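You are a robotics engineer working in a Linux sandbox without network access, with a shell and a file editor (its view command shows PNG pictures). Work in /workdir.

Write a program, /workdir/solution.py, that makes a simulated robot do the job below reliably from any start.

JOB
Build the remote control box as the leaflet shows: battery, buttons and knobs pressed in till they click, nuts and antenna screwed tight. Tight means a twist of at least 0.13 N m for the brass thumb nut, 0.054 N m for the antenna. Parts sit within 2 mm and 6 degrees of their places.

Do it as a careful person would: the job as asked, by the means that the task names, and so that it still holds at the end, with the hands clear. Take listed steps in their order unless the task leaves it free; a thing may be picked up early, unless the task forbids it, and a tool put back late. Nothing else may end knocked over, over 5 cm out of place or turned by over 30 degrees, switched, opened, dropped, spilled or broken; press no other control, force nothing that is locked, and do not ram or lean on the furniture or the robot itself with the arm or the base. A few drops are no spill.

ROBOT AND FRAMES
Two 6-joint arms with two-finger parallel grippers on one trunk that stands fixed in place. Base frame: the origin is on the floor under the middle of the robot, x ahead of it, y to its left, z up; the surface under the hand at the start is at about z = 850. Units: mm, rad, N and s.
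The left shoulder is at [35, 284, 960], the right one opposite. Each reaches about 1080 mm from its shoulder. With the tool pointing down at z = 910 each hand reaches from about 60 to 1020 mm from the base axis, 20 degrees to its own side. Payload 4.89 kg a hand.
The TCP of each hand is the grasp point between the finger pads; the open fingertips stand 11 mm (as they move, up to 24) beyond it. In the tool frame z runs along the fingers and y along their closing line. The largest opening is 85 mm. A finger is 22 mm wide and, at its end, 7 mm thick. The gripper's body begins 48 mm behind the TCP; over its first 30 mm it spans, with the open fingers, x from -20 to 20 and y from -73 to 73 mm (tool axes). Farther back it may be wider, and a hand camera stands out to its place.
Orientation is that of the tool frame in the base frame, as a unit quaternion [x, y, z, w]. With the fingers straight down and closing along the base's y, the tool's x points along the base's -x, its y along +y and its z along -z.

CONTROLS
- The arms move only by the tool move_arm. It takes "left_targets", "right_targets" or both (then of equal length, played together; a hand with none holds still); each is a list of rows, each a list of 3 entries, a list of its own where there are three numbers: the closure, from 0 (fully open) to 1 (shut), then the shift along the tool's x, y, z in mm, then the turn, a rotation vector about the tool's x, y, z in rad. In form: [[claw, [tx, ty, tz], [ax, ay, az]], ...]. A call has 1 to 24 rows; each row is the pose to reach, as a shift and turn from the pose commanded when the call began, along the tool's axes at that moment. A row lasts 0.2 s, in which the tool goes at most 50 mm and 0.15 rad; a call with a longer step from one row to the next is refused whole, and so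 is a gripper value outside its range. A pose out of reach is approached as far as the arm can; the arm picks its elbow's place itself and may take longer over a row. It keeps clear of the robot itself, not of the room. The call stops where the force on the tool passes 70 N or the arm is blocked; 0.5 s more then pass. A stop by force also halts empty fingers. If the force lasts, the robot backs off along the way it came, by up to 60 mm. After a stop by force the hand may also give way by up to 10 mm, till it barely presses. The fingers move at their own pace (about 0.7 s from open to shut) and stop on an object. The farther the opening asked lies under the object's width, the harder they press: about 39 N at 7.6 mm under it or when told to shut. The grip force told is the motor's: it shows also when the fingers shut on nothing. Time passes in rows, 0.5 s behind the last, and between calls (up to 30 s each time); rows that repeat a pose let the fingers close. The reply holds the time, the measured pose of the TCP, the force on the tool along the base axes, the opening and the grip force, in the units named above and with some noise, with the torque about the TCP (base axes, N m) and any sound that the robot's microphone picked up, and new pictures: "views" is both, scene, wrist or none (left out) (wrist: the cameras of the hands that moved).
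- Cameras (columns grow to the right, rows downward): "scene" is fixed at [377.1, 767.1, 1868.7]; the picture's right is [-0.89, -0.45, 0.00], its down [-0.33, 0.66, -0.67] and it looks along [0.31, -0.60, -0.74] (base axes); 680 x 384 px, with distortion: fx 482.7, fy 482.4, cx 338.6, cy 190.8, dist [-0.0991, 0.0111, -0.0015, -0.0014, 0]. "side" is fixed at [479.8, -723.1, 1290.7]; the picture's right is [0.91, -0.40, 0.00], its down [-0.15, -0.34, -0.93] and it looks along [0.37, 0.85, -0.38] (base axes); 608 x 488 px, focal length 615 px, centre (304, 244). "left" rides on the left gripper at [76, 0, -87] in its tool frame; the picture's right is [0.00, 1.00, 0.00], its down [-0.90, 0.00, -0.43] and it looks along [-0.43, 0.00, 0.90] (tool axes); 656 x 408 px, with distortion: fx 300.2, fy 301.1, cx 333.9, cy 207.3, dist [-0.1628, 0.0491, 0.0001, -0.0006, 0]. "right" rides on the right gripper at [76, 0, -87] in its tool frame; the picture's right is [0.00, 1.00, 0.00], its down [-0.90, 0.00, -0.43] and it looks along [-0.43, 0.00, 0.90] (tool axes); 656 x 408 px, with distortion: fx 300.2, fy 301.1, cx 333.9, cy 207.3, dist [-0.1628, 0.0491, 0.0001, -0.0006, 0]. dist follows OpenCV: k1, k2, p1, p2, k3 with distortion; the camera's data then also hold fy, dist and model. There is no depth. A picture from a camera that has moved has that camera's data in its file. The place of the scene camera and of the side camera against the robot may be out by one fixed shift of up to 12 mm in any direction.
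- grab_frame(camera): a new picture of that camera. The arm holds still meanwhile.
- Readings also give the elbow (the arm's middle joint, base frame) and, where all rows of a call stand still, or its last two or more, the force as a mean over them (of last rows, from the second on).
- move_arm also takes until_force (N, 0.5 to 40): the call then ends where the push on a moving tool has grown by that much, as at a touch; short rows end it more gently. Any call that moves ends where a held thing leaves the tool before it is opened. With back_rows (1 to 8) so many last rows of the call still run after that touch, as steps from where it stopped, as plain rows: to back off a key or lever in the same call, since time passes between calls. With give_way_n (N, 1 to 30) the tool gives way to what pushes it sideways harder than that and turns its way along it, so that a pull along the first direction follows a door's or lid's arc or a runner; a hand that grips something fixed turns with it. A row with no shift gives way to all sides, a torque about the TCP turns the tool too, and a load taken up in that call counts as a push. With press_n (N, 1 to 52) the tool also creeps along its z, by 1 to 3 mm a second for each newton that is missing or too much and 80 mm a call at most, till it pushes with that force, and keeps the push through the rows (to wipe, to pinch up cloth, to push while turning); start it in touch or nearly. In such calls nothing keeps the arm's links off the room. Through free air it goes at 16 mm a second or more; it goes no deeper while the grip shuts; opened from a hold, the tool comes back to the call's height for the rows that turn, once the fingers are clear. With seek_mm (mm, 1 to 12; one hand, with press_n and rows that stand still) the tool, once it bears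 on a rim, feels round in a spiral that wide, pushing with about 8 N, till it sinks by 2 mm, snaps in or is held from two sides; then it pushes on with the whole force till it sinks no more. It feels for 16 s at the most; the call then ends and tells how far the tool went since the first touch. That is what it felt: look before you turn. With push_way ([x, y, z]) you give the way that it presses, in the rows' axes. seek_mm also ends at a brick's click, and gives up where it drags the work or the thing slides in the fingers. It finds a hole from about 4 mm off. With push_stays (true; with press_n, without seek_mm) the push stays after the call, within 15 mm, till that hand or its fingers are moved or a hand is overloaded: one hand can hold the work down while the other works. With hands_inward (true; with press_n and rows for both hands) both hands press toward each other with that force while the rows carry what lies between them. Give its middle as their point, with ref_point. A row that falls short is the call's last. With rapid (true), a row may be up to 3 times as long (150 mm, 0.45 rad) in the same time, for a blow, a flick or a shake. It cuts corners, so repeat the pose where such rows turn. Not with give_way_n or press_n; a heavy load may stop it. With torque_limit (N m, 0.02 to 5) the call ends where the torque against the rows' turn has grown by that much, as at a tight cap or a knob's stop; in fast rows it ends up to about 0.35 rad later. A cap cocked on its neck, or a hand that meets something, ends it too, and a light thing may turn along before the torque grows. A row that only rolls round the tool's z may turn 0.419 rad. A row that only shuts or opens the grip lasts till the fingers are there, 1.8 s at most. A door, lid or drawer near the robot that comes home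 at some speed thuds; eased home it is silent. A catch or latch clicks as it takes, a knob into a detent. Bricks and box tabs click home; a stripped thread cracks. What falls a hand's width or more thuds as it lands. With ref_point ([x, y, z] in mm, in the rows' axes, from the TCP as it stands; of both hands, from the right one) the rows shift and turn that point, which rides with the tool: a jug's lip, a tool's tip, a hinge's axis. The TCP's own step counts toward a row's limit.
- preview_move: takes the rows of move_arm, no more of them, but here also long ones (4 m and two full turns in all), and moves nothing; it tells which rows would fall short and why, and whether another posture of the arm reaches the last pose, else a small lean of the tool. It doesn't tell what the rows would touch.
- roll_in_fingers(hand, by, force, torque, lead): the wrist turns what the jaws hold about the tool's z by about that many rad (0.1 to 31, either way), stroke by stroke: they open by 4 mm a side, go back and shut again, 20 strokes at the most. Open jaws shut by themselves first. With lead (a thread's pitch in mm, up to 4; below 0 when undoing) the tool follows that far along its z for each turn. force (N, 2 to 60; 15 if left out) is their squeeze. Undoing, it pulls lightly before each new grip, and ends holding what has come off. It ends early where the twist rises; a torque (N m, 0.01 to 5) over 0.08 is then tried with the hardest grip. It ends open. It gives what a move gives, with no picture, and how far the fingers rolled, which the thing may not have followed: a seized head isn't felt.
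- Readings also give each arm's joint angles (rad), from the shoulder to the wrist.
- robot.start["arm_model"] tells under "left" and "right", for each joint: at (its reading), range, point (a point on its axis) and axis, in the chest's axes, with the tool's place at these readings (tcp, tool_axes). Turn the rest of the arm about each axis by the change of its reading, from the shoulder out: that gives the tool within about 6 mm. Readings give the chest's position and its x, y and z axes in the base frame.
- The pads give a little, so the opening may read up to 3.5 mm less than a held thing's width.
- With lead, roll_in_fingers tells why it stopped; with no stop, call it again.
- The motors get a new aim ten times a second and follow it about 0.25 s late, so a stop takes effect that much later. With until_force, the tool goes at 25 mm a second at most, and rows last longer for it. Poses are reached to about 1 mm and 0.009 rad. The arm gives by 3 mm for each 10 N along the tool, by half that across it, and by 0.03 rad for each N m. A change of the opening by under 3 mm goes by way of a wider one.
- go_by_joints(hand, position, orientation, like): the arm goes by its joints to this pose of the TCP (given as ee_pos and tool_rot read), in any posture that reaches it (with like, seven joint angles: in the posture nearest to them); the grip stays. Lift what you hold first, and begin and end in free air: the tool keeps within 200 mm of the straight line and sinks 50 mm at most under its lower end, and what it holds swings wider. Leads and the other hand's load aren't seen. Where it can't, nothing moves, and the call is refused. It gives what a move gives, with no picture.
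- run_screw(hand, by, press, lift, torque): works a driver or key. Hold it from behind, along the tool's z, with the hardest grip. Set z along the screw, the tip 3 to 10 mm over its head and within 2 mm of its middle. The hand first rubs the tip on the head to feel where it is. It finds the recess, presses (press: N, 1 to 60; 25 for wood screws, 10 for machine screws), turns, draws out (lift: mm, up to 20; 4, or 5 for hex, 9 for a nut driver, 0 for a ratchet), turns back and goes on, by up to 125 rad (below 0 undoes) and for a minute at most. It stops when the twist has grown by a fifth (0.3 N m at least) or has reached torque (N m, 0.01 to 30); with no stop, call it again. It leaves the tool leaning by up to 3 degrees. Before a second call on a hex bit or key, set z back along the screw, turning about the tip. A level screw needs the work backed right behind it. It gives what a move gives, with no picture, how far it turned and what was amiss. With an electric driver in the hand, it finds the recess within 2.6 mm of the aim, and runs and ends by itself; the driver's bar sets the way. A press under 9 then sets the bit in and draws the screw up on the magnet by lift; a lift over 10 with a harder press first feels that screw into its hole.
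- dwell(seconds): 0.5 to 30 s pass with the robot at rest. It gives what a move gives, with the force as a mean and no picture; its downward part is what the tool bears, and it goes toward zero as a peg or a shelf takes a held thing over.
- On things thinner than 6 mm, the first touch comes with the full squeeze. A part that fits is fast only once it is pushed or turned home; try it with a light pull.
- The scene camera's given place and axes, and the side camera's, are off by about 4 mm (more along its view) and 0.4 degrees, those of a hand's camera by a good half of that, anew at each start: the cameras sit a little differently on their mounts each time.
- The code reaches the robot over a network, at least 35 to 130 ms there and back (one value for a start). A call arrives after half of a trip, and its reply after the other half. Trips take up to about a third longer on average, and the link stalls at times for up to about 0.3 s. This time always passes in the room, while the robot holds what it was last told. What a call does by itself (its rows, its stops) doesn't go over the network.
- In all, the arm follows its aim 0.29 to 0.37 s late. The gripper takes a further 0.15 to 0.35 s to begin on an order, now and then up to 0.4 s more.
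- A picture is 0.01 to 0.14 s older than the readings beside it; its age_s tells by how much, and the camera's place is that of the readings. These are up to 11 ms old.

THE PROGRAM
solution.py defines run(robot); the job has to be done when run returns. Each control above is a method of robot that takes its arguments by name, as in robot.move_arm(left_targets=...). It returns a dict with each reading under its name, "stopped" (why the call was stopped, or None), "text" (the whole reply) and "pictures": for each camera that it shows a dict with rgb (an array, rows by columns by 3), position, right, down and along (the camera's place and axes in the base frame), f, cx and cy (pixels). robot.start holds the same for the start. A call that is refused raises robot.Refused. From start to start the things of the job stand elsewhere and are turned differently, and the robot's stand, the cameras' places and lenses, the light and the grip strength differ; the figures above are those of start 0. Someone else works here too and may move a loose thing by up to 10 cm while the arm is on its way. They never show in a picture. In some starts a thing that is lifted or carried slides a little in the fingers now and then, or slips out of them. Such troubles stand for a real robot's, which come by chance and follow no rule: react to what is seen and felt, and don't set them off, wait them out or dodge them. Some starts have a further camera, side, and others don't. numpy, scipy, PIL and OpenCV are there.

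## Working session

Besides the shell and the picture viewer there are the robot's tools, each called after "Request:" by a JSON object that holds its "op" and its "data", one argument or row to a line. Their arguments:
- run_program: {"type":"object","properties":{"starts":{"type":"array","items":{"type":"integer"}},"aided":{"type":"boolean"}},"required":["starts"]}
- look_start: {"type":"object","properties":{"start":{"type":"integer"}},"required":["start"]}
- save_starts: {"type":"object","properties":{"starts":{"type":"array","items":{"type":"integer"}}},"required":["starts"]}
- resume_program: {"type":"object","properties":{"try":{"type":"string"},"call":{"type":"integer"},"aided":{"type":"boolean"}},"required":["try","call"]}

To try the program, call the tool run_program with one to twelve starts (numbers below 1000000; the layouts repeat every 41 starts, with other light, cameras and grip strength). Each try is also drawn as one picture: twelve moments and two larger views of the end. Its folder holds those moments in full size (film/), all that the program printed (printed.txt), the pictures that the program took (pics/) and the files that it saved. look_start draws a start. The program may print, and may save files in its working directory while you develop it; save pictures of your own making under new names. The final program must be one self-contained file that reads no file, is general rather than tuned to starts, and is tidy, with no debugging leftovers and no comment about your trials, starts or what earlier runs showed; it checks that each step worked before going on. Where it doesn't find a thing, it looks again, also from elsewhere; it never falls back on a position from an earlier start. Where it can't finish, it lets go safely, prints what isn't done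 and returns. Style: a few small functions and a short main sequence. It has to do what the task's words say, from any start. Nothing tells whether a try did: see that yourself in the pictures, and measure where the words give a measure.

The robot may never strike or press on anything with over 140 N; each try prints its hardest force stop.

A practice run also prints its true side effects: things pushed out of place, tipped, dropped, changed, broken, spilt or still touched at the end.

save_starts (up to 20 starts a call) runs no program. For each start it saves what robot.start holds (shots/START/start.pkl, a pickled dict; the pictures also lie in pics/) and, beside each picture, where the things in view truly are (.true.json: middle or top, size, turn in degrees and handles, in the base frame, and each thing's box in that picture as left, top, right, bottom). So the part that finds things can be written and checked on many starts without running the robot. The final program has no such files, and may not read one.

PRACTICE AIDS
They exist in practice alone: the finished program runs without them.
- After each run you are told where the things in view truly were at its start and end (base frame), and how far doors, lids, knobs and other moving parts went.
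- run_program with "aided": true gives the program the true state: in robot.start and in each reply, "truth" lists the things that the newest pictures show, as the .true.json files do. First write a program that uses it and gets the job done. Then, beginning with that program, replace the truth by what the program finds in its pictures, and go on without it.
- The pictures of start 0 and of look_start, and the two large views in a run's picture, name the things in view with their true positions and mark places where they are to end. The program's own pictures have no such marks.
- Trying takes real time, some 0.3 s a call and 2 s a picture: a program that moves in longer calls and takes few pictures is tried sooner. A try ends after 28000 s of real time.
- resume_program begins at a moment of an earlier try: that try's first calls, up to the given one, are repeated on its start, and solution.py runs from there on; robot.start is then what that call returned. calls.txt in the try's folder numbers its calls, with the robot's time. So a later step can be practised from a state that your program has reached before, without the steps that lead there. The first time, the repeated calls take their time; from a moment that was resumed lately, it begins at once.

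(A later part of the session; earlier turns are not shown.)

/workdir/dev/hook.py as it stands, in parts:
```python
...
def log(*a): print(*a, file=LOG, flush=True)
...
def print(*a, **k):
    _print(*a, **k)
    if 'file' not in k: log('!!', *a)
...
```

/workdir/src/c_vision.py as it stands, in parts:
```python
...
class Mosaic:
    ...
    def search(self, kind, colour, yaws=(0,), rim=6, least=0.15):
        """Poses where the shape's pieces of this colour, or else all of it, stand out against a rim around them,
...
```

Request:
{"op": "run_program", "data": {
  "starts": [55,59,64,65,66,67,69,70,71,72,73,75],
  "aided": true
}}

```text
start 55: the program ran to its end; ended at 1245 s after 483 calls; force stops 0; side effects: none; picture: runs/022_start55/film.png
truly, at the start (base frame, mm): front panel middle [957.0, 236.0, 881.0], turned -55.0 degrees; nine-volt battery middle [550.0, -204.0, 859.0], turned 86.0 degrees; brass thumb nut middle [641.0, -112.0, 865.0], turned -86.0 degrees; brass thumb nut middle [690.0, -124.0, 865.0], turned 58.0 degrees; green push button middle [789.0, -308.0, 864.0], turned 176.0 degrees; yellow push button middle [692.0, -49.0, 873.0], turned -147.0 degrees; red push button middle [736.0, -344.0, 864.0], turned -26.0 degrees; blue push button middle [721.0, -89.0, 873.0], turned 118.0 degrees; encoder knob middle [982.0, 70.0, 867.0], turned -70.0 degrees; encoder knob middle [720.0, -162.0, 867.0], turned 71.0 degrees; encoder knob middle [630.0, -211.0, 858.0], turned 69.0 degrees; antenna middle [647.0, -173.0, 892.0], turned -135.0 degrees
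truly, at the end (base frame, mm): front panel middle [848.0, 30.0, 916.0], turned -135.0 degrees; nine-volt battery middle [813.0, 7.0, 872.0], turned -135.0 degrees; brass thumb nut middle [936.0, 57.0, 914.0], turned -71.0 degrees; brass thumb nut middle [820.0, -59.0, 914.0], turned 121.0 degrees; green push button middle [896.0, 69.0, 902.0], turned -157.0 degrees; yellow push button middle [870.0, 44.0, 902.0], turned -106.0 degrees; red push button middle [869.0, 96.0, 902.0], turned 3.0 degrees; blue push button middle [844.0, 71.0, 902.0], turned 125.0 degrees; encoder knob middle [773.0, 3.0, 919.0], turned 56.0 degrees; encoder knob middle [803.0, 32.0, 919.0], turned 44.0 degrees; encoder knob middle [816.0, -10.0, 919.0], turned -88.0 degrees; antenna middle [852.0, -26.0, 943.0], turned -65.0 degrees
truly, parts that move: fourth-lowest-row fifth-from-left drawer slides from 0 (shut) to 118 (open) mm: 0 at the start, 0 to 0 on the way, 0 at the end; third-lowest-row centre-right drawer slides from 0 (shut) to 118 (open) mm: 0 at the start, 0 to 0 on the way, 0 at the end; sweep button slides from 0 (shut) to 3 (open) mm: -0 at the start, -0 to -0 on the way, -0 at the end; fifth-lowest-row far-right drawer slides from 0 (shut) to 118 (open) mm: 4 at the start, 4 to 4 on the way, 4 at the end; fourth-lowest-row far-right drawer slides from 0 (shut) to 118 (open) mm: 0 at the start, 0 to 0 on the way, 0 at the end; motors drawer slides from 0 (shut) to 118 (open) mm: 0 at the start, 0 to 0 on the way, 0 at the end; third-lowest-row far-right drawer slides from 0 (shut) to 118 (open) mm: 0 at the start, 0 to 0 on the way, 0 at the end; servo tester switch turns from -12 (shut) to 12 (open) degrees: -12 at the start, -12 to -12 on the way, -12 at the end
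trouble: the knob is not where it was
the box is built
clock 1244.7 cpu 309

start 59: the program ran to its end; ended at 918 s after 391 calls; force stops 0; side effects: none; picture: runs/022_start59/film.png
truly, at the start (base frame, mm): front panel middle [861.0, 141.0, 882.0], turned 70.0 degrees; nine-volt battery middle [508.0, -228.0, 868.0], turned -131.0 degrees; brass thumb nut middle [648.0, -191.0, 865.0], turned -161.0 degrees; brass thumb nut middle [541.0, -189.0, 865.0], turned -120.0 degrees; green push button middle [693.0, -428.0, 864.0], turned -27.0 degrees; yellow push button middle [666.0, -237.0, 873.0], turned -121.0 degrees; red push button middle [575.0, -230.0, 873.0], turned 40.0 degrees; blue push button middle [481.0, -359.0, 864.0], turned -24.0 degrees; encoder knob middle [643.0, -372.0, 858.0], turned 80.0 degrees; encoder knob middle [569.0, -359.0, 858.0], turned 20.0 degrees; encoder knob middle [422.0, -340.0, 858.0], turned -60.0 degrees; antenna middle [541.0, -279.0, 892.0], turned -135.0 degrees; fifth-lowest-row far-right drawer middle [888.0, -476.0, 1112.0], slid to 4.0 (shut 0.0, open 118.0); motors drawer middle [891.0, -479.0, 1157.0], slid to 0.0 (shut 0.0, open 118.0); breadboard middle [899.0, -444.0, 1195.0], turned -141.0 degrees; fourth-lowest-row far-right drawer middle [891.0, -479.0, 1067.0], slid to 0.0 (shut 0.0, open 118.0)
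truly, at the end (base frame, mm): front panel middle [741.0, -76.0, 916.0], turned -135.0 degrees; nine-volt battery middle [708.0, -99.0, 872.0], turned -135.0 degrees; brass thumb nut middle [715.0, -165.0, 914.0], turned -99.0 degrees; brass thumb nut middle [831.0, -49.0, 914.0], turned -135.0 degrees; green push button middle [790.0, -37.0, 902.0], turned 0.0 degrees; yellow push button middle [764.0, -62.0, 902.0], turned -94.0 degrees; red push button middle [763.0, -10.0, 902.0], turned 58.0 degrees; blue push button middle [737.0, -35.0, 902.0], turned -9.0 degrees; encoder knob middle [709.0, -116.0, 919.0], turned -37.0 degrees; encoder knob middle [697.0, -74.0, 919.0], turned -157.0 degrees; encoder knob middle [667.0, -103.0, 919.0], turned -37.0 degrees; antenna middle [746.0, -132.0, 943.0], turned -127.0 degrees
truly, parts that move: fifth-lowest-row far-right drawer slides from 0 (shut) to 118 (open) mm: 4 at the start, 4 to 4 on the way, 4 at the end; motors drawer slides from 0 (shut) to 118 (open) mm: 0 at the start, 0 to 0 on the way, 0 at the end; fourth-lowest-row far-right drawer slides from 0 (shut) to 118 (open) mm: 0 at the start, 0 to 0 on the way, 0 at the end; fourth-lowest-row fifth-from-left drawer slides from 0 (shut) to 118 (open) mm: 0 at the start, 0 to 0 on the way, 0 at the end; sweep button slides from 0 (shut) to 3 (open) mm: -0 at the start, -0 to -0 on the way, -0 at the end; third-lowest-row far-right drawer slides from 0 (shut) to 118 (open) mm: 0 at the start, 0 to 0 on the way, 0 at the end; servo tester switch turns from -12 (shut) to 12 (open) degrees: -12 at the start, -12 to -12 on the way, -12 at the end; second-lowest-row far-right drawer slides from 0 (shut) to 118 (open) mm: 0 at the start, 0 to 0 on the way, 0 at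 the end
trouble: the blue button is not where it was
trouble: a part slipped out of the right hand
the box is built
clock 917.8 cpu 143

start 64: the program ran to its end; ended at 949 s after 401 calls; force stops 0; side effects: none; picture: runs/022_start64/film.png
truly, at the start (base frame, mm): front panel middle [986.0, 185.0, 884.0], turned 38.0 degrees; nine-volt battery middle [773.0, -291.0, 859.0], turned 135.0 degrees; brass thumb nut middle [795.0, -107.0, 865.0], turned -90.0 degrees; brass thumb nut middle [763.0, -151.0, 865.0], turned 53.0 degrees; green push button middle [553.0, -161.0, 864.0], turned 26.0 degrees; yellow push button middle [680.0, -74.0, 873.0], turned -175.0 degrees; red push button middle [613.0, -240.0, 864.0], turned -9.0 degrees; blue push button middle [729.0, -345.0, 864.0], turned -151.0 degrees; encoder knob middle [723.0, -47.0, 867.0], turned -156.0 degrees; encoder knob middle [648.0, -274.0, 858.0], turned -148.0 degrees; encoder knob middle [614.0, -129.0, 867.0], turned 88.0 degrees; antenna middle [647.0, -173.0, 892.0], turned -135.0 degrees; relay middle [948.0, -339.0, 1110.0], turned -135.0 degrees; light switch middle [927.0, -565.0, 1111.0], turned to 26.0 degrees (shut -26.0, open 26.0); motors drawer middle [997.0, -373.0, 1157.0], slid to 0.0 (shut 0.0, open 118.0); fifth-lowest-row far-right drawer middle [994.0, -370.0, 1112.0], slid to 4.0 (shut 0.0, open 118.0)
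truly, at the end (base frame, mm): front panel middle [847.0, 29.0, 916.0], turned -135.0 degrees; nine-volt battery middle [813.0, 7.0, 872.0], turned -135.0 degrees; brass thumb nut middle [820.0, -60.0, 914.0], turned -42.0 degrees; brass thumb nut middle [936.0, 56.0, 914.0], turned 92.0 degrees; green push button middle [895.0, 69.0, 902.0], turned 36.0 degrees; yellow push button middle [869.0, 43.0, 902.0], turned -175.0 degrees; red push button middle [868.0, 95.0, 902.0], turned 12.0 degrees; blue push button middle [843.0, 70.0, 902.0], turned -118.0 degrees; encoder knob middle [815.0, -12.0, 919.0], turned -150.0 degrees; encoder knob middle [773.0, 1.0, 919.0], turned -126.0 degrees; encoder knob middle [802.0, 31.0, 919.0], turned 161.0 degrees; antenna middle [852.0, -27.0, 943.0], turned -116.0 degrees; closet door middle [543.0, -989.0, 1015.0], turned to 0.0 degrees (shut 0.0, open 95.0)
truly, parts that move: light switch turns from -26 (shut) to 26 (open) degrees: 26 at the start, 26 to 26 on the way, 26 at the end; motors drawer slides from 0 (shut) to 118 (open) mm: 0 at the start, 0 to 0 on the way, 0 at the end; fifth-lowest-row far-right drawer slides from 0 (shut) to 118 (open) mm: 4 at the start, 4 to 4 on the way, 4 at the end; sweep button slides from 0 (shut) to 3 (open) mm: -0 at the start, -0 to -0 on the way, -0 at the end; fourth-lowest-row far-right drawer slides from 0 (shut) to 118 (open) mm: 0 at the start, 0 to 0 on the way, 0 at the end; second-lowest-row far-right drawer slides from 0 (shut) to 118 (open) mm: 0 at the start, 0 to 0 on the way, 0 at the end; bottom-row far-right drawer slides from 0 (shut) to 118 (open) mm: 0 at the start, 0 to 0 on the way, 0 at the end; third-lowest-row far-right drawer slides from 0 (shut) to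 118 (open) mm: 0 at the start, 0 to 0 on the way, 0 at the end
the box is built
clock 948.9 cpu 136

start 65: the program ran to its end; ended at 877 s after 378 calls; force stops 0; side effects: none; picture: runs/022_start65/film.png
truly, at the start (base frame, mm): front panel middle [960.0, 72.0, 884.0], turned -135.0 degrees; nine-volt battery middle [583.0, -414.0, 859.0], turned -47.0 degrees; brass thumb nut middle [670.0, -133.0, 865.0], turned -135.0 degrees; brass thumb nut middle [651.0, -221.0, 865.0], turned 21.0 degrees; green push button middle [663.0, -290.0, 873.0], turned 121.0 degrees; yellow push button middle [726.0, -252.0, 873.0], turned 18.0 degrees; red push button middle [724.0, -369.0, 864.0], turned -54.0 degrees; blue push button middle [773.0, -409.0, 864.0], turned 139.0 degrees; encoder knob middle [663.0, -176.0, 867.0], turned -28.0 degrees; encoder knob middle [508.0, -300.0, 858.0], turned 12.0 degrees; encoder knob middle [650.0, -437.0, 858.0], turned -175.0 degrees; antenna middle [612.0, -279.0, 892.0], turned -135.0 degrees; control case middle [812.0, -76.0, 886.0], turned -135.0 degrees
truly, at the end (base frame, mm): front panel middle [811.0, -78.0, 916.0], turned -135.0 degrees; nine-volt battery middle [778.0, -101.0, 872.0], turned -135.0 degrees; brass thumb nut middle [785.0, -167.0, 914.0], turned -60.0 degrees; brass thumb nut middle [901.0, -51.0, 914.0], turned 106.0 degrees; green push button middle [860.0, -38.0, 902.0], turned 145.0 degrees; yellow push button middle [834.0, -64.0, 902.0], turned 41.0 degrees; red push button middle [833.0, -11.0, 902.0], turned -20.0 degrees; blue push button middle [807.0, -37.0, 902.0], turned 176.0 degrees; encoder knob middle [779.0, -118.0, 919.0], turned -27.0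 degrees; encoder knob middle [767.0, -76.0, 919.0], turned 30.0 degrees; encoder knob middle [737.0, -105.0, 919.0], turned -148.0 degrees; antenna middle [816.0, -134.0, 943.0], turned -153.0 degrees
truly, parts that move: sweep button slides from 0 (shut) to 3 (open) mm: -0 at the start, -0 to -0 on the way, -0 at the end; fourth-lowest-row far-right drawer slides from 0 (shut) to 118 (open) mm: 0 at the start, 0 to 0 on the way, 0 at the end; fifth-lowest-row far-right drawer slides from 0 (shut) to 118 (open) mm: 4 at the start, 4 to 4 on the way, 4 at the end; motors drawer slides from 0 (shut) to 118 (open) mm: 0 at the start, 0 to 0 on the way, 0 at the end; bottom-row far-right drawer slides from 0 (shut) to 118 (open) mm: 0 at the start, 0 to 0 on the way, 0 at the end; second-lowest-row far-right drawer slides from 0 (shut) to 118 (open) mm: 0 at the start, 0 to 0 on the way, 0 at the end; third-lowest-row far-right drawer slides from 0 (shut) to 118 (open) mm: 0 at the start, 0 to 0 on the way, 0 at the end
the box is built
clock 877.2 cpu 129

start 66: the program ran to its end; ended at 877 s after 372 calls; force stops 0; side effects: none; picture: runs/022_start66/film.png
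truly, at the start (base frame, mm): front panel middle [752.0, 284.0, 883.0], turned 166.0 degrees; nine-volt battery middle [712.0, -141.0, 868.0], turned -45.0 degrees; brass thumb nut middle [718.0, -70.0, 865.0], turned -90.0 degrees; brass thumb nut middle [866.0, -273.0, 856.0], turned 101.0 degrees; green push button middle [840.0, -165.0, 873.0], turned -90.0 degrees; yellow push button middle [840.0, -65.0, 873.0], turned -90.0 degrees; red push button middle [927.0, -187.0, 864.0], turned -109.0 degrees; blue push button middle [775.0, -65.0, 873.0], turned 7.0 degrees; encoder knob middle [748.0, -281.0, 858.0], turned 20.0 degrees; encoder knob middle [778.0, -115.0, 867.0], turned -90.0 degrees; encoder knob middle [778.0, -165.0, 867.0], turned -90.0 degrees; antenna middle [780.0, -215.0, 892.0], turned -90.0 degrees; control case middle [778.0, 70.0, 886.0], turned -90.0 degrees; green project board middle [778.0, 70.0, 861.0], turned -90.0 degrees; sweep button middle [737.0, 458.0, 883.0], slid to -0.0 (shut 0.0, open 3.0)
truly, at the end (base frame, mm): front panel middle [778.0, 70.0, 916.0], turned -90.0 degrees; nine-volt battery middle [770.0, 30.0, 872.0], turned -90.0 degrees; brass thumb nut middle [822.0, -12.0, 914.0], turned -75.0 degrees; brass thumb nut middle [822.0, 152.0, 914.0], turned 167.0 degrees; green push button middle [784.0, 132.0, 902.0], turned -66.0 degrees; yellow push button middle [784.0, 96.0, 902.0], turned -148.0 degrees; red push button middle [746.0, 132.0, 902.0], turned -79.0 degrees; blue push button middle [746.0, 96.0, 902.0], turned 35.0 degrees; encoder knob middle [744.0, -2.0, 919.0], turned 39.0 degrees; encoder knob middle [784.0, 19.0, 919.0], turned -82.0 degrees; encoder knob middle [745.0, 40.0, 919.0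], turned -93.0 degrees; antenna middle [821.0, 34.0, 943.0], turned -44.0 degrees
truly, parts that move: sweep button slides from 0 (shut) to 3 (open) mm: -0 at the start, -0 to -0 on the way, -0 at the end; servo tester switch turns from -12 (shut) to 12 (open) degrees: -12 at the start, -12 to -12 on the way, -12 at the end; fourth-lowest-row far-right drawer slides from 0 (shut) to 118 (open) mm: 0 at the start, 0 to 0 on the way, 0 at the end; fifth-lowest-row far-right drawer slides from 0 (shut) to 118 (open) mm: 4 at the start, 4 to 4 on the way, 4 at the end; second-lowest-row far-right drawer slides from 0 (shut) to 118 (open) mm: 0 at the start, 0 to 0 on the way, 0 at the end; bottom-row far-right drawer slides from 0 (shut) to 118 (open) mm: 0 at the start, 0 to 0 on the way, 0 at the end
trouble: a part slipped out of the left hand
the box is built
clock 876.5 cpu 128

start 67: the program ran to its end; ended at 921 s after 383 calls; force stops 0; side effects: none; picture: runs/022_start67/film.png
truly, at the start (base frame, mm): front panel middle [996.0, 178.0, 884.0], turned -135.0 degrees; nine-volt battery middle [586.0, -219.0, 859.0], turned 31.0 degrees; brass thumb nut middle [706.0, -27.0, 865.0], turned -135.0 degrees; brass thumb nut middle [804.0, -124.0, 865.0], turned -63.0 degrees; green push button middle [798.0, -290.0, 864.0], turned 163.0 degrees; yellow push button middle [689.0, -227.0, 873.0], turned 48.0 degrees; red push button middle [746.0, -163.0, 873.0], turned 147.0 degrees; blue push button middle [610.0, -285.0, 864.0], turned -125.0 degrees; encoder knob middle [655.0, -112.0, 867.0], turned -95.0 degrees; encoder knob middle [716.0, -101.0, 867.0], turned -135.0 degrees; encoder knob middle [548.0, -177.0, 858.0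], turned 153.0 degrees; antenna middle [647.0, -173.0, 892.0], turned -135.0 degrees; fifth-lowest-row far-right drawer middle [994.0, -370.0, 1112.0], slid to 4.0 (shut 0.0, open 118.0); motors drawer middle [997.0, -373.0, 1157.0], slid to 0.0 (shut 0.0, open 118.0); fourth-lowest-row far-right drawer middle [997.0, -373.0, 1067.0], slid to 0.0 (shut 0.0, open 118.0); breadboard middle [1005.0, -339.0, 1195.0], turned -141.0 degrees
truly, at the end (base frame, mm): front panel middle [847.0, 29.0, 916.0], turned -135.0 degrees; nine-volt battery middle [813.0, 7.0, 872.0], turned -135.0 degrees; brass thumb nut middle [820.0, -60.0, 914.0], turned -43.0 degrees; brass thumb nut middle [936.0, 56.0, 914.0], turned -67.0 degrees; green push button middle [895.0, 68.0, 902.0], turned -167.0 degrees; yellow push button middle [869.0, 43.0, 902.0], turned 114.0 degrees; red push button middle [868.0, 95.0, 902.0], turned -161.0 degrees; blue push button middle [842.0, 70.0, 902.0], turned -96.0 degrees; encoder knob middle [802.0, 31.0, 919.0], turned -87.0 degrees; encoder knob middle [815.0, -12.0, 919.0], turned -130.0 degrees; encoder knob middle [773.0, 1.0, 919.0], turned 165.0 degrees; antenna middle [852.0, -27.0, 943.0], turned -122.0 degrees
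truly, parts that move: fifth-lowest-row far-right drawer slides from 0 (shut) to 118 (open) mm: 4 at the start, 4 to 4 on the way, 4 at the end; motors drawer slides from 0 (shut) to 118 (open) mm: 0 at the start, 0 to 0 on the way, 0 at the end; fourth-lowest-row far-right drawer slides from 0 (shut) to 118 (open) mm: 0 at the start, 0 to 0 on the way, 0 at the end; sweep button slides from 0 (shut) to 3 (open) mm: -0 at the start, -0 to -0 on the way, -0 at the end; fourth-lowest-row fifth-from-left drawer slides from 0 (shut) to 118 (open) mm: 0 at the start, 0 to 0 on the way, 0 at the end; third-lowest-row far-right drawer slides from 0 (shut) to 118 (open) mm: 0 at the start, 0 to 0 on the way, 0 at the end; second-lowest-row far-right drawer slides from 0 (shut) to 118 (open) mm: 0 at the start, 0 to 0 on the way, 0 at the end; bottom-row far-right drawer slides from 0 (shut) to 118 (open) mm: 0 at the start, 0 to 0 on the way, 0 at the end
trouble: the battery is not where it was
the box is built
clock 920.8 cpu 132

start 69: the program ran to its end; ended at 874 s after 383 calls; force stops 0; side effects: none; picture: runs/022_start69/film.png
truly, at the start (base frame, mm): front panel middle [960.0, 72.0, 884.0], turned -135.0 degrees; nine-volt battery middle [578.0, -228.0, 868.0], turned -131.0 degrees; brass thumb nut middle [738.0, -194.0, 865.0], turned 5.0 degrees; brass thumb nut middle [663.0, -245.0, 865.0], turned 96.0 degrees; green push button middle [586.0, -317.0, 864.0], turned -58.0 degrees; yellow push button middle [485.0, -296.0, 864.0], turned -6.0 degrees; red push button middle [755.0, -421.0, 864.0], turned 97.0 degrees; blue push button middle [559.0, -389.0, 864.0], turned 138.0 degrees; encoder knob middle [665.0, -332.0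, 867.0], turned 121.0 degrees; encoder knob middle [692.0, -281.0, 867.0], turned 168.0 degrees; encoder knob middle [703.0, -399.0, 858.0], turned -35.0 degrees; antenna middle [612.0, -279.0, 892.0], turned -135.0 degrees; motors drawer middle [962.0, -479.0, 1157.0], slid to 0.0 (shut 0.0, open 118.0); fifth-lowest-row far-right drawer middle [959.0, -476.0, 1112.0], slid to 4.0 (shut 0.0, open 118.0); proto drawer middle [982.0, -457.0, 1200.0], slid to 0.0 (shut 0.0, open 118.0); fourth-lowest-row far-right drawer middle [962.0, -479.0, 1067.0], slid to 0.0 (shut 0.0, open 118.0)
truly, at the end (base frame, mm): front panel middle [811.0, -77.0, 916.0], turned -135.0 degrees; nine-volt battery middle [778.0, -100.0, 872.0], turned -135.0 degrees; brass thumb nut middle [785.0, -166.0, 914.0], turned 94.0 degrees; brass thumb nut middle [901.0, -50.0, 914.0], turned -136.0 degrees; green push button middle [859.0, -38.0, 902.0], turned -56.0 degrees; yellow push button middle [834.0, -63.0, 902.0], turned 20.0 degrees; red push button middle [832.0, -11.0, 902.0], turned 125.0 degrees; blue push button middle [807.0, -36.0, 902.0], turned 168.0 degrees; encoder knob middle [766.0, -75.0, 919.0], turned 96.0 degrees; encoder knob middle [779.0, -117.0, 919.0], turned -167.0 degrees; encoder knob middle [737.0, -104.0, 919.0], turned -78.0 degrees; antenna middle [816.0, -133.0, 943.0], turned -102.0 degrees
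truly, parts that move: motors drawer slides from 0 (shut) to 118 (open) mm: 0 at the start, 0 to 0 on the way, 0 at the end; fifth-lowest-row far-right drawer slides from 0 (shut) to 118 (open) mm: 4 at the start, 4 to 4 on the way, 4 at the end; proto drawer slides from 0 (shut) to 118 (open) mm: 0 at the start, 0 to 0 on the way, 0 at the end; fourth-lowest-row far-right drawer slides from 0 (shut) to 118 (open) mm: 0 at the start, 0 to 0 on the way, 0 at the end; sweep button slides from 0 (shut) to 3 (open) mm: -0 at the start, -0 to -0 on the way, -0 at the end; fourth-lowest-row fifth-from-left drawer slides from 0 (shut) to 118 (open) mm: 0 at the start, 0 to 0 on the way, 0 at the end; third-lowest-row far-right drawer slides from 0 (shut) to 118 (open) mm: 0 at the start, 0 to 0 on the way, 0 at the end; second-lowest-row far-right drawer slides from 0 (shut) to 118 (open) mm: 0 at the start, 0 to 0 on the way, 0 at the end
trouble: a part slipped out of the right hand
the box is built
clock 873.6 cpu 146

start 70: the program ran to its end; ended at 912 s after 375 calls; force stops 0; side effects: none; picture: runs/022_start70/film.png
truly, at the start (base frame, mm): front panel middle [959.0, 89.0, 882.0], turned -170.0 degrees; nine-volt battery middle [778.0, -425.0, 859.0], turned -119.0 degrees; brass thumb nut middle [725.0, -183.0, 865.0], turned -144.0 degrees; brass thumb nut middle [731.0, -291.0, 865.0], turned 47.0 degrees; green push button middle [570.0, -398.0, 864.0], turned 79.0 degrees; yellow push button middle [796.0, -251.0, 873.0], turned -135.0 degrees; red push button middle [628.0, -237.0, 873.0], turned 145.0 degrees; blue push button middle [767.0, -220.0, 873.0], turned -137.0 degrees; encoder knob middle [658.0, -387.0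, 858.0], turned -28.0 degrees; encoder knob middle [685.0, -351.0, 867.0], turned -56.0 degrees; encoder knob middle [657.0, -464.0, 858.0], turned 166.0 degrees; antenna middle [647.0, -315.0, 892.0], turned -135.0 degrees
truly, at the end (base frame, mm): front panel middle [847.0, -111.0, 916.0], turned -135.0 degrees; nine-volt battery middle [813.0, -135.0, 872.0], turned -135.0 degrees; brass thumb nut middle [821.0, -201.0, 914.0], turned 150.0 degrees; brass thumb nut middle [936.0, -85.0, 914.0], turned 114.0 degrees; green push button middle [895.0, -71.0, 902.0], turned 114.0 degrees; yellow push button middle [870.0, -97.0, 902.0], turned 179.0 degrees; red push button middle [868.0, -45.0, 902.0], turned 162.0 degrees; blue push button middle [843.0, -70.0, 902.0], turned -129.0 degrees; encoder knob middle [803.0, -109.0, 919.0], turned 152.0 degrees; encoder knob middle [816.0, -152.0, 919.0], turned -102.0 degrees; encoder knob middle [773.0, -139.0, 919.0], turned -168.0 degrees; antenna middle [852.0, -167.0, 943.0], turned -120.0 degrees
truly, parts that move: sweep button slides from 0 (shut) to 3 (open) mm: -0 at the start, -0 to -0 on the way, -0 at the end; fourth-lowest-row far-right drawer slides from 0 (shut) to 118 (open) mm: 0 at the start, 0 to 0 on the way, 0 at the end; fifth-lowest-row far-right drawer slides from 0 (shut) to 118 (open) mm: 4 at the start, 4 to 4 on the way, 4 at the end; motors drawer slides from 0 (shut) to 118 (open) mm: 0 at the start, 0 to 0 on the way, 0 at the end; second-lowest-row far-right drawer slides from 0 (shut) to 118 (open) mm: 0 at the start, 0 to 0 on the way, 0 at the end; bottom-row far-right drawer slides from 0 (shut) to 118 (open) mm: 0 at the start, 0 to 0 on the way, 0 at the end; third-lowest-row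 far-right drawer slides from 0 (shut) to 118 (open) mm: 0 at the start, 0 to 0 on the way, 0 at the end; servo tester switch turns from -12 (shut) to 12 (open) degrees: -12 at the start, -12 to -12 on the way, -12 at the end
trouble: the battery is not where it was
the box is built
clock 912.0 cpu 145

start 71: the program ran to its end; ended at 996 s after 393 calls; force stops 0; side effects: none; picture: runs/022_start71/film.png
truly, at the start (base frame, mm): front panel middle [960.0, 214.0, 884.0], turned -135.0 degrees; nine-volt battery middle [539.0, -105.0, 867.0], turned 39.0 degrees; brass thumb nut middle [673.0, -226.0, 856.0], turned -104.0 degrees; brass thumb nut middle [727.0, -249.0, 856.0], turned -57.0 degrees; green push button middle [672.0, -93.0, 873.0], turned 50.0 degrees; yellow push button middle [733.0, -78.0, 873.0], turned 90.0 degrees; red push button middle [692.0, -316.0, 864.0], turned -80.0 degrees; blue push button middle [597.0, -283.0, 864.0], turned 129.0 degrees; encoder knob middle [716.0, -30.0, 867.0], turned -135.0 degrees; encoder knob middle [539.0, -174.0, 858.0], turned 167.0 degrees; encoder knob middle [625.0, -72.0, 867.0], turned 29.0 degrees; antenna middle [612.0, -138.0, 892.0], turned -135.0 degrees; control case middle [812.0, 65.0, 886.0], turned -135.0 degrees; green project board middle [812.0, 65.0, 861.0], turned -135.0 degrees
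truly, at the end (base frame, mm): front panel middle [812.0, 66.0, 916.0], turned -135.0 degrees; nine-volt battery middle [778.0, 43.0, 872.0], turned -134.0 degrees; brass thumb nut middle [785.0, -24.0, 914.0], turned 80.0 degrees; brass thumb nut middle [901.0, 92.0, 914.0], turned -78.0 degrees; green push button middle [860.0, 105.0, 902.0], turned 65.0 degrees; yellow push button middle [835.0, 80.0, 902.0], turned 102.0 degrees; red push button middle [833.0, 132.0, 902.0], turned -45.0 degrees; blue push button middle [808.0, 107.0, 902.0], turned 152.0 degrees; encoder knob middle [780.0, 25.0, 919.0], turned -131.0 degrees; encoder knob middle [738.0, 38.0, 919.0], turned 180.0 degrees; encoder knob middle [767.0, 68.0, 919.0], turned -165.0 degrees; antenna middle [817.0, 10.0, 943.0], turned -124.0 degrees; closet door middle [507.0, -954.0, 1015.0], turned to 0.0 degrees (shut 0.0, open 95.0)
truly, parts that move: closet door turns from 0 (shut) to 95 (open) degrees: 0 at the start, 0 to 0 on the way, 0 at the end; fourth-lowest-row fifth-from-left drawer slides from 0 (shut) to 118 (open) mm: 0 at the start, 0 to 0 on the way, 0 at the end; sweep button slides from 0 (shut) to 3 (open) mm: -0 at the start, -0 to -0 on the way, -0 at the end; fourth-lowest-row seventh-from-left drawer slides from 0 (shut) to 118 (open) mm: 0 at the start, 0 to 0 on the way, 0 at the end; light switch turns from -26 (shut) to 26 (open) degrees: 26 at the start, 26 to 26 on the way, 26 at the end; second-lowest-row far-right drawer slides from 0 (shut) to 118 (open) mm: 0 at the start, 0 to 0 on the way, 0 at the end; fifth-lowest-row seventh-from-left drawer slides from 0 (shut) to 118 (open) mm: 0 at the start, 0 to 0 on the way, 0 at the end; bottom-row far-right drawer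 slides from 0 (shut) to 118 (open) mm: 0 at the start, 0 to 0 on the way, 0 at the end
the box is built
clock 996.0 cpu 193

start 72: the program ran to its end; ended at 1123 s after 441 calls; force stops 0; side effects: none; picture: runs/022_start72/film.png
truly, at the start (base frame, mm): front panel middle [984.0, 196.0, 884.0], turned 172.0 degrees; nine-volt battery middle [740.0, -83.0, 868.0], turned 141.0 degrees; brass thumb nut middle [706.0, -27.0, 865.0], turned -135.0 degrees; brass thumb nut middle [783.0, -348.0, 856.0], turned -154.0 degrees; green push button middle [574.0, -172.0, 863.0], turned 145.0 degrees; yellow push button middle [727.0, -163.0, 873.0], turned 111.0 degrees; red push button middle [668.0, -121.0, 873.0], turned 21.0 degrees; blue push button middle [689.0, -216.0, 873.0], turned -135.0 degrees; encoder knob middle [827.0, -327.0, 858.0], turned 28.0 degrees; encoder knob middle [540.0, -184.0, 858.0], turned 43.0 degrees; encoder knob middle [623.0, -271.0, 858.0], turned 37.0 degrees; antenna middle [647.0, -173.0, 892.0], turned -135.0 degrees; fifth-lowest-row far-right drawer middle [994.0, -370.0, 1112.0], slid to 4.0 (shut 0.0, open 118.0); motors drawer middle [997.0, -373.0, 1157.0], slid to 0.0 (shut 0.0, open 118.0); fourth-lowest-row far-right drawer middle [997.0, -373.0, 1067.0], slid to 0.0 (shut 0.0, open 118.0); battery box middle [993.0, -315.0, 1013.0], turned -136.0 degrees
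truly, at the end (base frame, mm): front panel middle [848.0, 29.0, 916.0], turned -135.0 degrees; nine-volt battery middle [814.0, 6.0, 872.0], turned -135.0 degrees; brass thumb nut middle [820.0, -60.0, 914.0], turned -54.0 degrees; brass thumb nut middle [937.0, 55.0, 914.0], turned 178.0 degrees; green push button middle [897.0, 68.0, 902.0], turned -80.0 degrees; yellow push button middle [871.0, 43.0, 902.0], turned 123.0 degrees; red push button middle [870.0, 95.0, 902.0], turned 35.0 degrees; blue push button middle [844.0, 70.0, 902.0], turned -77.0 degrees; encoder knob middle [816.0, -11.0, 919.0], turned -90.0 degrees; encoder knob middle [774.0, 2.0, 919.0], turned 59.0 degrees; encoder knob middle [804.0, 31.0, 919.0], turned 58.0 degrees; antenna middle [853.0, -27.0, 943.0], turned -120.0 degrees
truly, parts that move: fifth-lowest-row far-right drawer slides from 0 (shut) to 118 (open) mm: 4 at the start, 4 to 4 on the way, 4 at the end; motors drawer slides from 0 (shut) to 118 (open) mm: 0 at the start, 0 to 0 on the way, 0 at the end; fourth-lowest-row far-right drawer slides from 0 (shut) to 118 (open) mm: 0 at the start, 0 to 0 on the way, 0 at the end; servo tester switch turns from -12 (shut) to 12 (open) degrees: -12 at the start, -12 to -12 on the way, -12 at the end; sweep button slides from 0 (shut) to 3 (open) mm: -0 at the start, -0 to -0 on the way, -0 at the end; second-lowest-row far-right drawer slides from 0 (shut) to 118 (open) mm: 0 at the start, 0 to 0 on the way, 0 at the end; bottom-row far-right drawer slides from 0 (shut) to 118 (open) mm: 0 at the start, 0 to 0 on the way, 0 at the end; third-lowest-row far-right drawer slides from 0 (shut) to 118 (open) mm: 0 at the start, 0 to 0 on the way, 0 at the end
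trouble: the knob is not where it was
the box is built
clock 1122.6 cpu 199

start 73: the program ran to its end; ended at 979 s after 391 calls; force stops 0; side effects: none; picture: runs/022_start73/film.png
truly, at the start (base frame, mm): front panel middle [966.0, 77.0, 884.0], turned -146.0 degrees; nine-volt battery middle [760.0, -397.0, 859.0], turned -144.0 degrees; brass thumb nut middle [685.0, -309.0, 865.0], turned -130.0 degrees; brass thumb nut middle [820.0, -472.0, 856.0], turned -144.0 degrees; green push button middle [741.0, -278.0, 873.0], turned -61.0 degrees; yellow push button middle [796.0, -251.0, 873.0], turned -135.0 degrees; red push button middle [532.0, -385.0, 864.0], turned -29.0 degrees; blue push button middle [677.0, -463.0, 864.0], turned 146.0 degrees; encoder knob middle [718.0, -179.0, 867.0], turned 125.0 degrees; encoder knob middle [634.0, -279.0, 867.0], turned -113.0 degrees; encoder knob middle [576.0, -356.0, 858.0], turned 114.0 degrees; antenna middle [647.0, -315.0, 892.0], turned -135.0 degrees; control case middle [847.0, -112.0, 886.0], turned -135.0 degrees; green project board middle [847.0, -112.0, 861.0], turned -135.0 degrees
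truly, at the end (base frame, mm): front panel middle [847.0, -112.0, 916.0], turned -135.0 degrees; nine-volt battery middle [813.0, -134.0, 872.0], turned -135.0 degrees; brass thumb nut middle [820.0, -201.0, 914.0], turned -163.0 degrees; brass thumb nut middle [936.0, -85.0, 914.0], turned -117.0 degrees; green push button middle [895.0, -72.0, 902.0], turned -43.0 degrees; yellow push button middle [870.0, -97.0, 902.0], turned -123.0 degrees; red push button middle [868.0, -45.0, 902.0], turned 5.0 degrees; blue push button middle [843.0, -71.0, 902.0], turned 171.0 degrees; encoder knob middle [816.0, -152.0, 919.0], turned 138.0 degrees; encoder knob middle [803.0, -110.0, 919.0], turned 48.0 degrees; encoder knob middle [773.0, -140.0, 919.0], turned 132.0 degrees; antenna middle [853.0, -168.0, 943.0], turned -122.0 degrees
truly, parts that move: fourth-lowest-row fifth-from-left drawer slides from 0 (shut) to 118 (open) mm: 0 at the start, 0 to 0 on the way, 0 at the end; sweep button slides from 0 (shut) to 3 (open) mm: -0 at the start, -0 to -0 on the way, -0 at the end; third-lowest-row centre-right drawer slides from 0 (shut) to 118 (open) mm: 0 at the start, 0 to 0 on the way, 0 at the end; fifth-lowest-row far-right drawer slides from 0 (shut) to 118 (open) mm: 4 at the start, 4 to 4 on the way, 4 at the end; fourth-lowest-row far-right drawer slides from 0 (shut) to 118 (open) mm: 0 at the start, 0 to 0 on the way, 0 at the end; motors drawer slides from 0 (shut) to 118 (open) mm: 0 at the start, 0 to 0 on the way, 0 at the end; third-lowest-row far-right drawer slides from 0 (shut) to 118 (open) mm: 0 at the start, 0 to 0 on the way, 0 at the end; second-lowest-row far-right drawer slides from 0 (shut) to 118 (open) mm: 0 at the start, 0 to 0 on the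 way, 0 at the end
trouble: the battery is not where it was
the box is built
clock 979.2 cpu 183

start 75: the program ran to its end; ended at 939 s after 399 calls; force stops 0; side effects: none; picture: runs/022_start75/film.png
truly, at the start (base frame, mm): front panel middle [925.0, 108.0, 884.0], turned -135.0 degrees; nine-volt battery middle [622.0, -95.0, 868.0], turned 58.0 degrees; brass thumb nut middle [622.0, -197.0, 865.0], turned 15.0 degrees; brass thumb nut middle [715.0, -204.0, 865.0], turned -57.0 degrees; green push button middle [456.0, -327.0, 864.0], turned 77.0 degrees; yellow push button middle [658.0, -146.0, 873.0], turned -152.0 degrees; red push button middle [660.0, -231.0, 873.0], turned -38.0 degrees; blue push button middle [597.0, -279.0, 873.0], turned -167.0 degrees; encoder knob middle [626.0, -340.0, 858.0], turned 8.0 degrees; encoder knob middle [715.0, -331.0, 858.0], turned -135.0 degrees; encoder knob middle [566.0, -392.0, 858.0], turned -44.0 degrees; antenna middle [576.0, -244.0, 892.0], turned -135.0 degrees; fifth-lowest-row far-right drawer middle [923.0, -441.0, 1112.0], slid to 4.0 (shut 0.0, open 118.0); motors drawer middle [926.0, -443.0, 1157.0], slid to 0.0 (shut 0.0, open 118.0); breadboard middle [934.0, -409.0, 1195.0], turned -141.0 degrees; fourth-lowest-row far-right drawer middle [926.0, -443.0, 1067.0], slid to 0.0 (shut 0.0, open 118.0)
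truly, at the end (base frame, mm): front panel middle [778.0, -41.0, 916.0], turned -135.0 degrees; nine-volt battery middle [743.0, -64.0, 872.0], turned -135.0 degrees; brass thumb nut middle [866.0, -14.0, 914.0], turned 116.0 degrees; brass thumb nut middle [750.0, -130.0, 914.0], turned 169.0 degrees; green push button middle [826.0, -1.0, 902.0], turned 103.0 degrees; yellow push button middle [801.0, -27.0, 902.0], turned -149.0 degrees; red push button middle [799.0, 25.0, 902.0], turned -36.0 degrees; blue push button middle [774.0, 0.0, 902.0], turned -44.0 degrees; encoder knob middle [733.0, -39.0, 919.0], turned 94.0 degrees; encoder knob middle [746.0, -81.0, 919.0], turned 81.0 degrees; encoder knob middle [704.0, -68.0, 919.0], turned -14.0 degrees; antenna middle [783.0, -97.0, 943.0], turned -105.0 degrees
truly, parts that move: fifth-lowest-row far-right drawer slides from 0 (shut) to 118 (open) mm: 4 at the start, 4 to 4 on the way, 4 at the end; motors drawer slides from 0 (shut) to 118 (open) mm: 0 at the start, 0 to 0 on the way, 0 at the end; fourth-lowest-row far-right drawer slides from 0 (shut) to 118 (open) mm: 0 at the start, 0 to 0 on the way, 0 at the end; sweep button slides from 0 (shut) to 3 (open) mm: -0 at the start, -0 to -0 on the way, -0 at the end; fourth-lowest-row fifth-from-left drawer slides from 0 (shut) to 118 (open) mm: 0 at the start, 0 to 0 on the way, 0 at the end; third-lowest-row far-right drawer slides from 0 (shut) to 118 (open) mm: 0 at the start, 0 to 0 on the way, 0 at the end; second-lowest-row far-right drawer slides from 0 (shut) to 118 (open) mm: 0 at the start, 0 to 0 on the way, 0 at the end; bottom-row far-right drawer slides from 0 (shut) to 118 (open) mm: 0 at the start, 0 to 0 on the way, 0 at the end
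trouble: the battery is not where it was
the box is built
clock 938.9 cpu 155
```

```bash
cd /workdir; ls runs/022_start75 | tr '\n' ' '; cat > dev/audit.py <<'E'
"""audit.py prefix...: clicks, twists, forces"""
import re,glob,sys
for pre in sys.argv[1:]:
  for f in sorted(glob.glob(f'/workdir/runs/{pre}_start*/log.txt')):
    kind=None; out=[]; fmax=0; snaps=0; tq=[]; seeks=0; ups=0; oth=set()
    for l in open(f):
        if l.startswith('> install'): kind=l.split()[4]; snaps=0; tq=[]
        m=re.search(r' f \[(.*?)\] tz (\S+)',l)
        if m: fmax=max(fmax,max(abs(float(x)) for x in m[1].split()))
        if 'heard' in l:
            h=re.search(r'heard: ([^|]*)',l)[1].strip(); snaps+=len(re.findall('snap|click',h)); oth|={x.strip() for x in h.split(',')}-{'snap'}
        if 'seek_mm' in l: seeks+=1
        if l.startswith('> line_up'): ups+=1
        if 'torque_limit' in l and 'stopped' in l: tq.append(re.search(r'(\d+\.\d+) N m',l.split('gap')[1])[1] if 'N m' in l else m[2])
        if l.startswith('< install'): out.append(kind[:3]+(':'+'/'.join(tq) if kind in('nut','antenna') else '' if snaps==1 or kind=='panel' else f'!{snaps}') if kind in ('nut','antenna') or (snaps!=1 and kind!='panel') else '.')
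    print(f.split('/')[-2],' '.join(out),'| fmax',fmax,'seeks',seeks,'line_ups',ups,oth or '')
E
python3 dev/audit.py 021 022 | cut -c1-200; grep 'torque_limit' runs/022_start75/log.txt | grep stopped | head -3 | sed 's/  */ /g' | cut -c1-330
```

```text
calls.txt dev.pkl film film.png log.txt pics printed.txt solution.py 021_start14 . . nut:-0.15/-0.21 nut:-0.22/-0.14 . . . . . . | fmax 12.1 seeks 1 line_ups 10 
021_start20 . . nut:-0.18/-0.2 nut:-0.27/-0.11 . . . . . . . ant:-0.04/-0.09 | fmax 11.2 seeks 0 line_ups 12 
021_start43 . . nut:-0.21/-0.28 nut:-0.19/-0.18 . . . . . . . ant:0.02/-0.05 | fmax 12.8 seeks 1 line_ups 12 
021_start44 . . nut:-0.15/-0.11 nut:-0.17/-0.15 . . . . . . . ant:-0.08/-0.07 | fmax 13.2 seeks 1 line_ups 12 
021_start46 . . nut:-0.11/-0.15 nut:-0.13/-0.01 . . . . . . . ant:-0.01/-0.09 | fmax 15.6 seeks 3 line_ups 16 
021_start47 . . nut:-0.18/-0.18 nut:-0.16/-0.24 . . . . . . . ant:-0.03/-0.05 | fmax 14.5 seeks 1 line_ups 12 
021_start50 . . nut:-0.18/-0.19 nut:-0.2/-0.26 . . . . . . . ant:-0.04/-0.07 | fmax 14.7 seeks 2 line_ups 13 
021_start53 . . nut:-0.17/-0.21 nut:-0.02/-0.06 . . . . . . . ant:-0.09/-0.06 | fmax 10.6 seeks 2 line_ups 16 
021_start54 . . nut:-0.14/-0.16 nut:-0.26/-0.23 . . . . . . . ant:-0.08/-0.02 | fmax 11.7 seeks 0 line_ups 12 
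021_start56 . . nut:-0.19/-0.26 nut:-0.16/-0.25 . . . . . . . ant:-0.13/-0.09 | fmax 14.7 seeks 3 line_ups 13 
021_start57 . . nut:-0.15/-0.24 nut:-0.13/-0.22 . . . . . . . ant:-0.07/-0.05 | fmax 13.6 seeks 1 line_ups 12 
021_start63 . . nut:-0.17/-0.13 nut:-0.16/-0.16 . . . . . . . ant:-0.02/-0.07 | fmax 13.9 seeks 1 line_ups 13 
022_start55 . . nut:-0.15/-0.18 nut:-0.15/-0.22 . . . . . . . ant:-0.03/-0.03 | fmax 11.4 seeks 2 line_ups 13 
022_start59 . . nut:-0.16/-0.22 nut:-0.16/-0.23 . . . . . . . ant:-0.08/-0.07 | fmax 13.0 seeks 1 line_ups 12 
022_start64 . . nut:-0.12/-0.11 nut:-0.13/-0.1 . . . . . . . ant:-0.06/-0.04 | fmax 14.1 seeks 0 line_ups 12 
022_start65 . . nut:-0.11/-0.17 nut:-0.25/-0.2 . . . . . . . ant:-0.05/-0.08 | fmax 12.4 seeks 2 line_ups 13 
022_start66 . . nut:-0.11/-0.22 nut:-0.18/-0.05 . . . . . . . ant:-0.06/-0.02 | fmax 11.7 seeks 2 line_ups 12 
022_start67 . . nut:-0.14/-0.18 nut:0.07/-0.03 . . . . . . . ant:-0.02/-0.07 | fmax 11.6 seeks 1 line_ups 12 
022_start69 . . nut:-0.12/-0.14 nut:-0.17/-0.09 . . . . . . . ant:-0.11/-0.09 | fmax 14.7 seeks 0 line_ups 12 
022_start70 . . nut:-0.13/-0.09 nut:0.05/-0.07 . . . . . . . ant:-0.03/-0.05 | fmax 11.5 seeks 1 line_ups 13 
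022_start71 . . nut:-0.12/-0.2 nut:-0.06/-0.08 . . . . . . . ant:0.0/-0.07 | fmax 10.3 seeks 0 line_ups 13 
022_start72 . . nut:-0.16/-0.14 nut:-0.02/-0.28 . . . . . . . ant:-0.06/-0.09 | fmax 12.0 seeks 1 line_ups 13 
022_start73 . . nut:-0.21/-0.15 nut:-0.22/-0.39 . . . . . . . ant:-0.02/-0.01 | fmax 13.5 seeks 1 line_ups 12 
022_start75 . . nut:-0.16/-0.21 nut:-0.19/-0.22 . . . . . . . ant:-0.06/0.02 | fmax 12.0 seeks 1 line_ups 14 
 #156 t394 r 18r c1.00 {'rapid': True, 'torque_limit': 0.14} p [ 85.1 44.6 935.3] tilt 0.3 yaw 150 f [ 0.6 -1.3 0.2] tz -0.16 gap 17.9 36.1 stopped in row 9 (right hand): the torque grew by the amount asked
 #158 t398 r 15r c1.00 {'rapid': True, 'torque_limit': 0.14} p [ 84.3 45.5 935.3] tilt 0.4 yaw -169 f [ 0.4 -0.3 0.4] tz -0.21 gap 18.0 35.2 stopped in row 4 (right hand): the torque grew by the amount asked
 #216 t567 r 13r c1.00 {'rapid': True, 'torque_limit': 0.14} p [-78.8 42.7 938.7] tilt 15.1 yaw 141 f [ 0. 0.3 -0.2] tz -0.19 gap 18.3 36.3 stopped in row 6 (right hand): the torque grew by the amount asked
```

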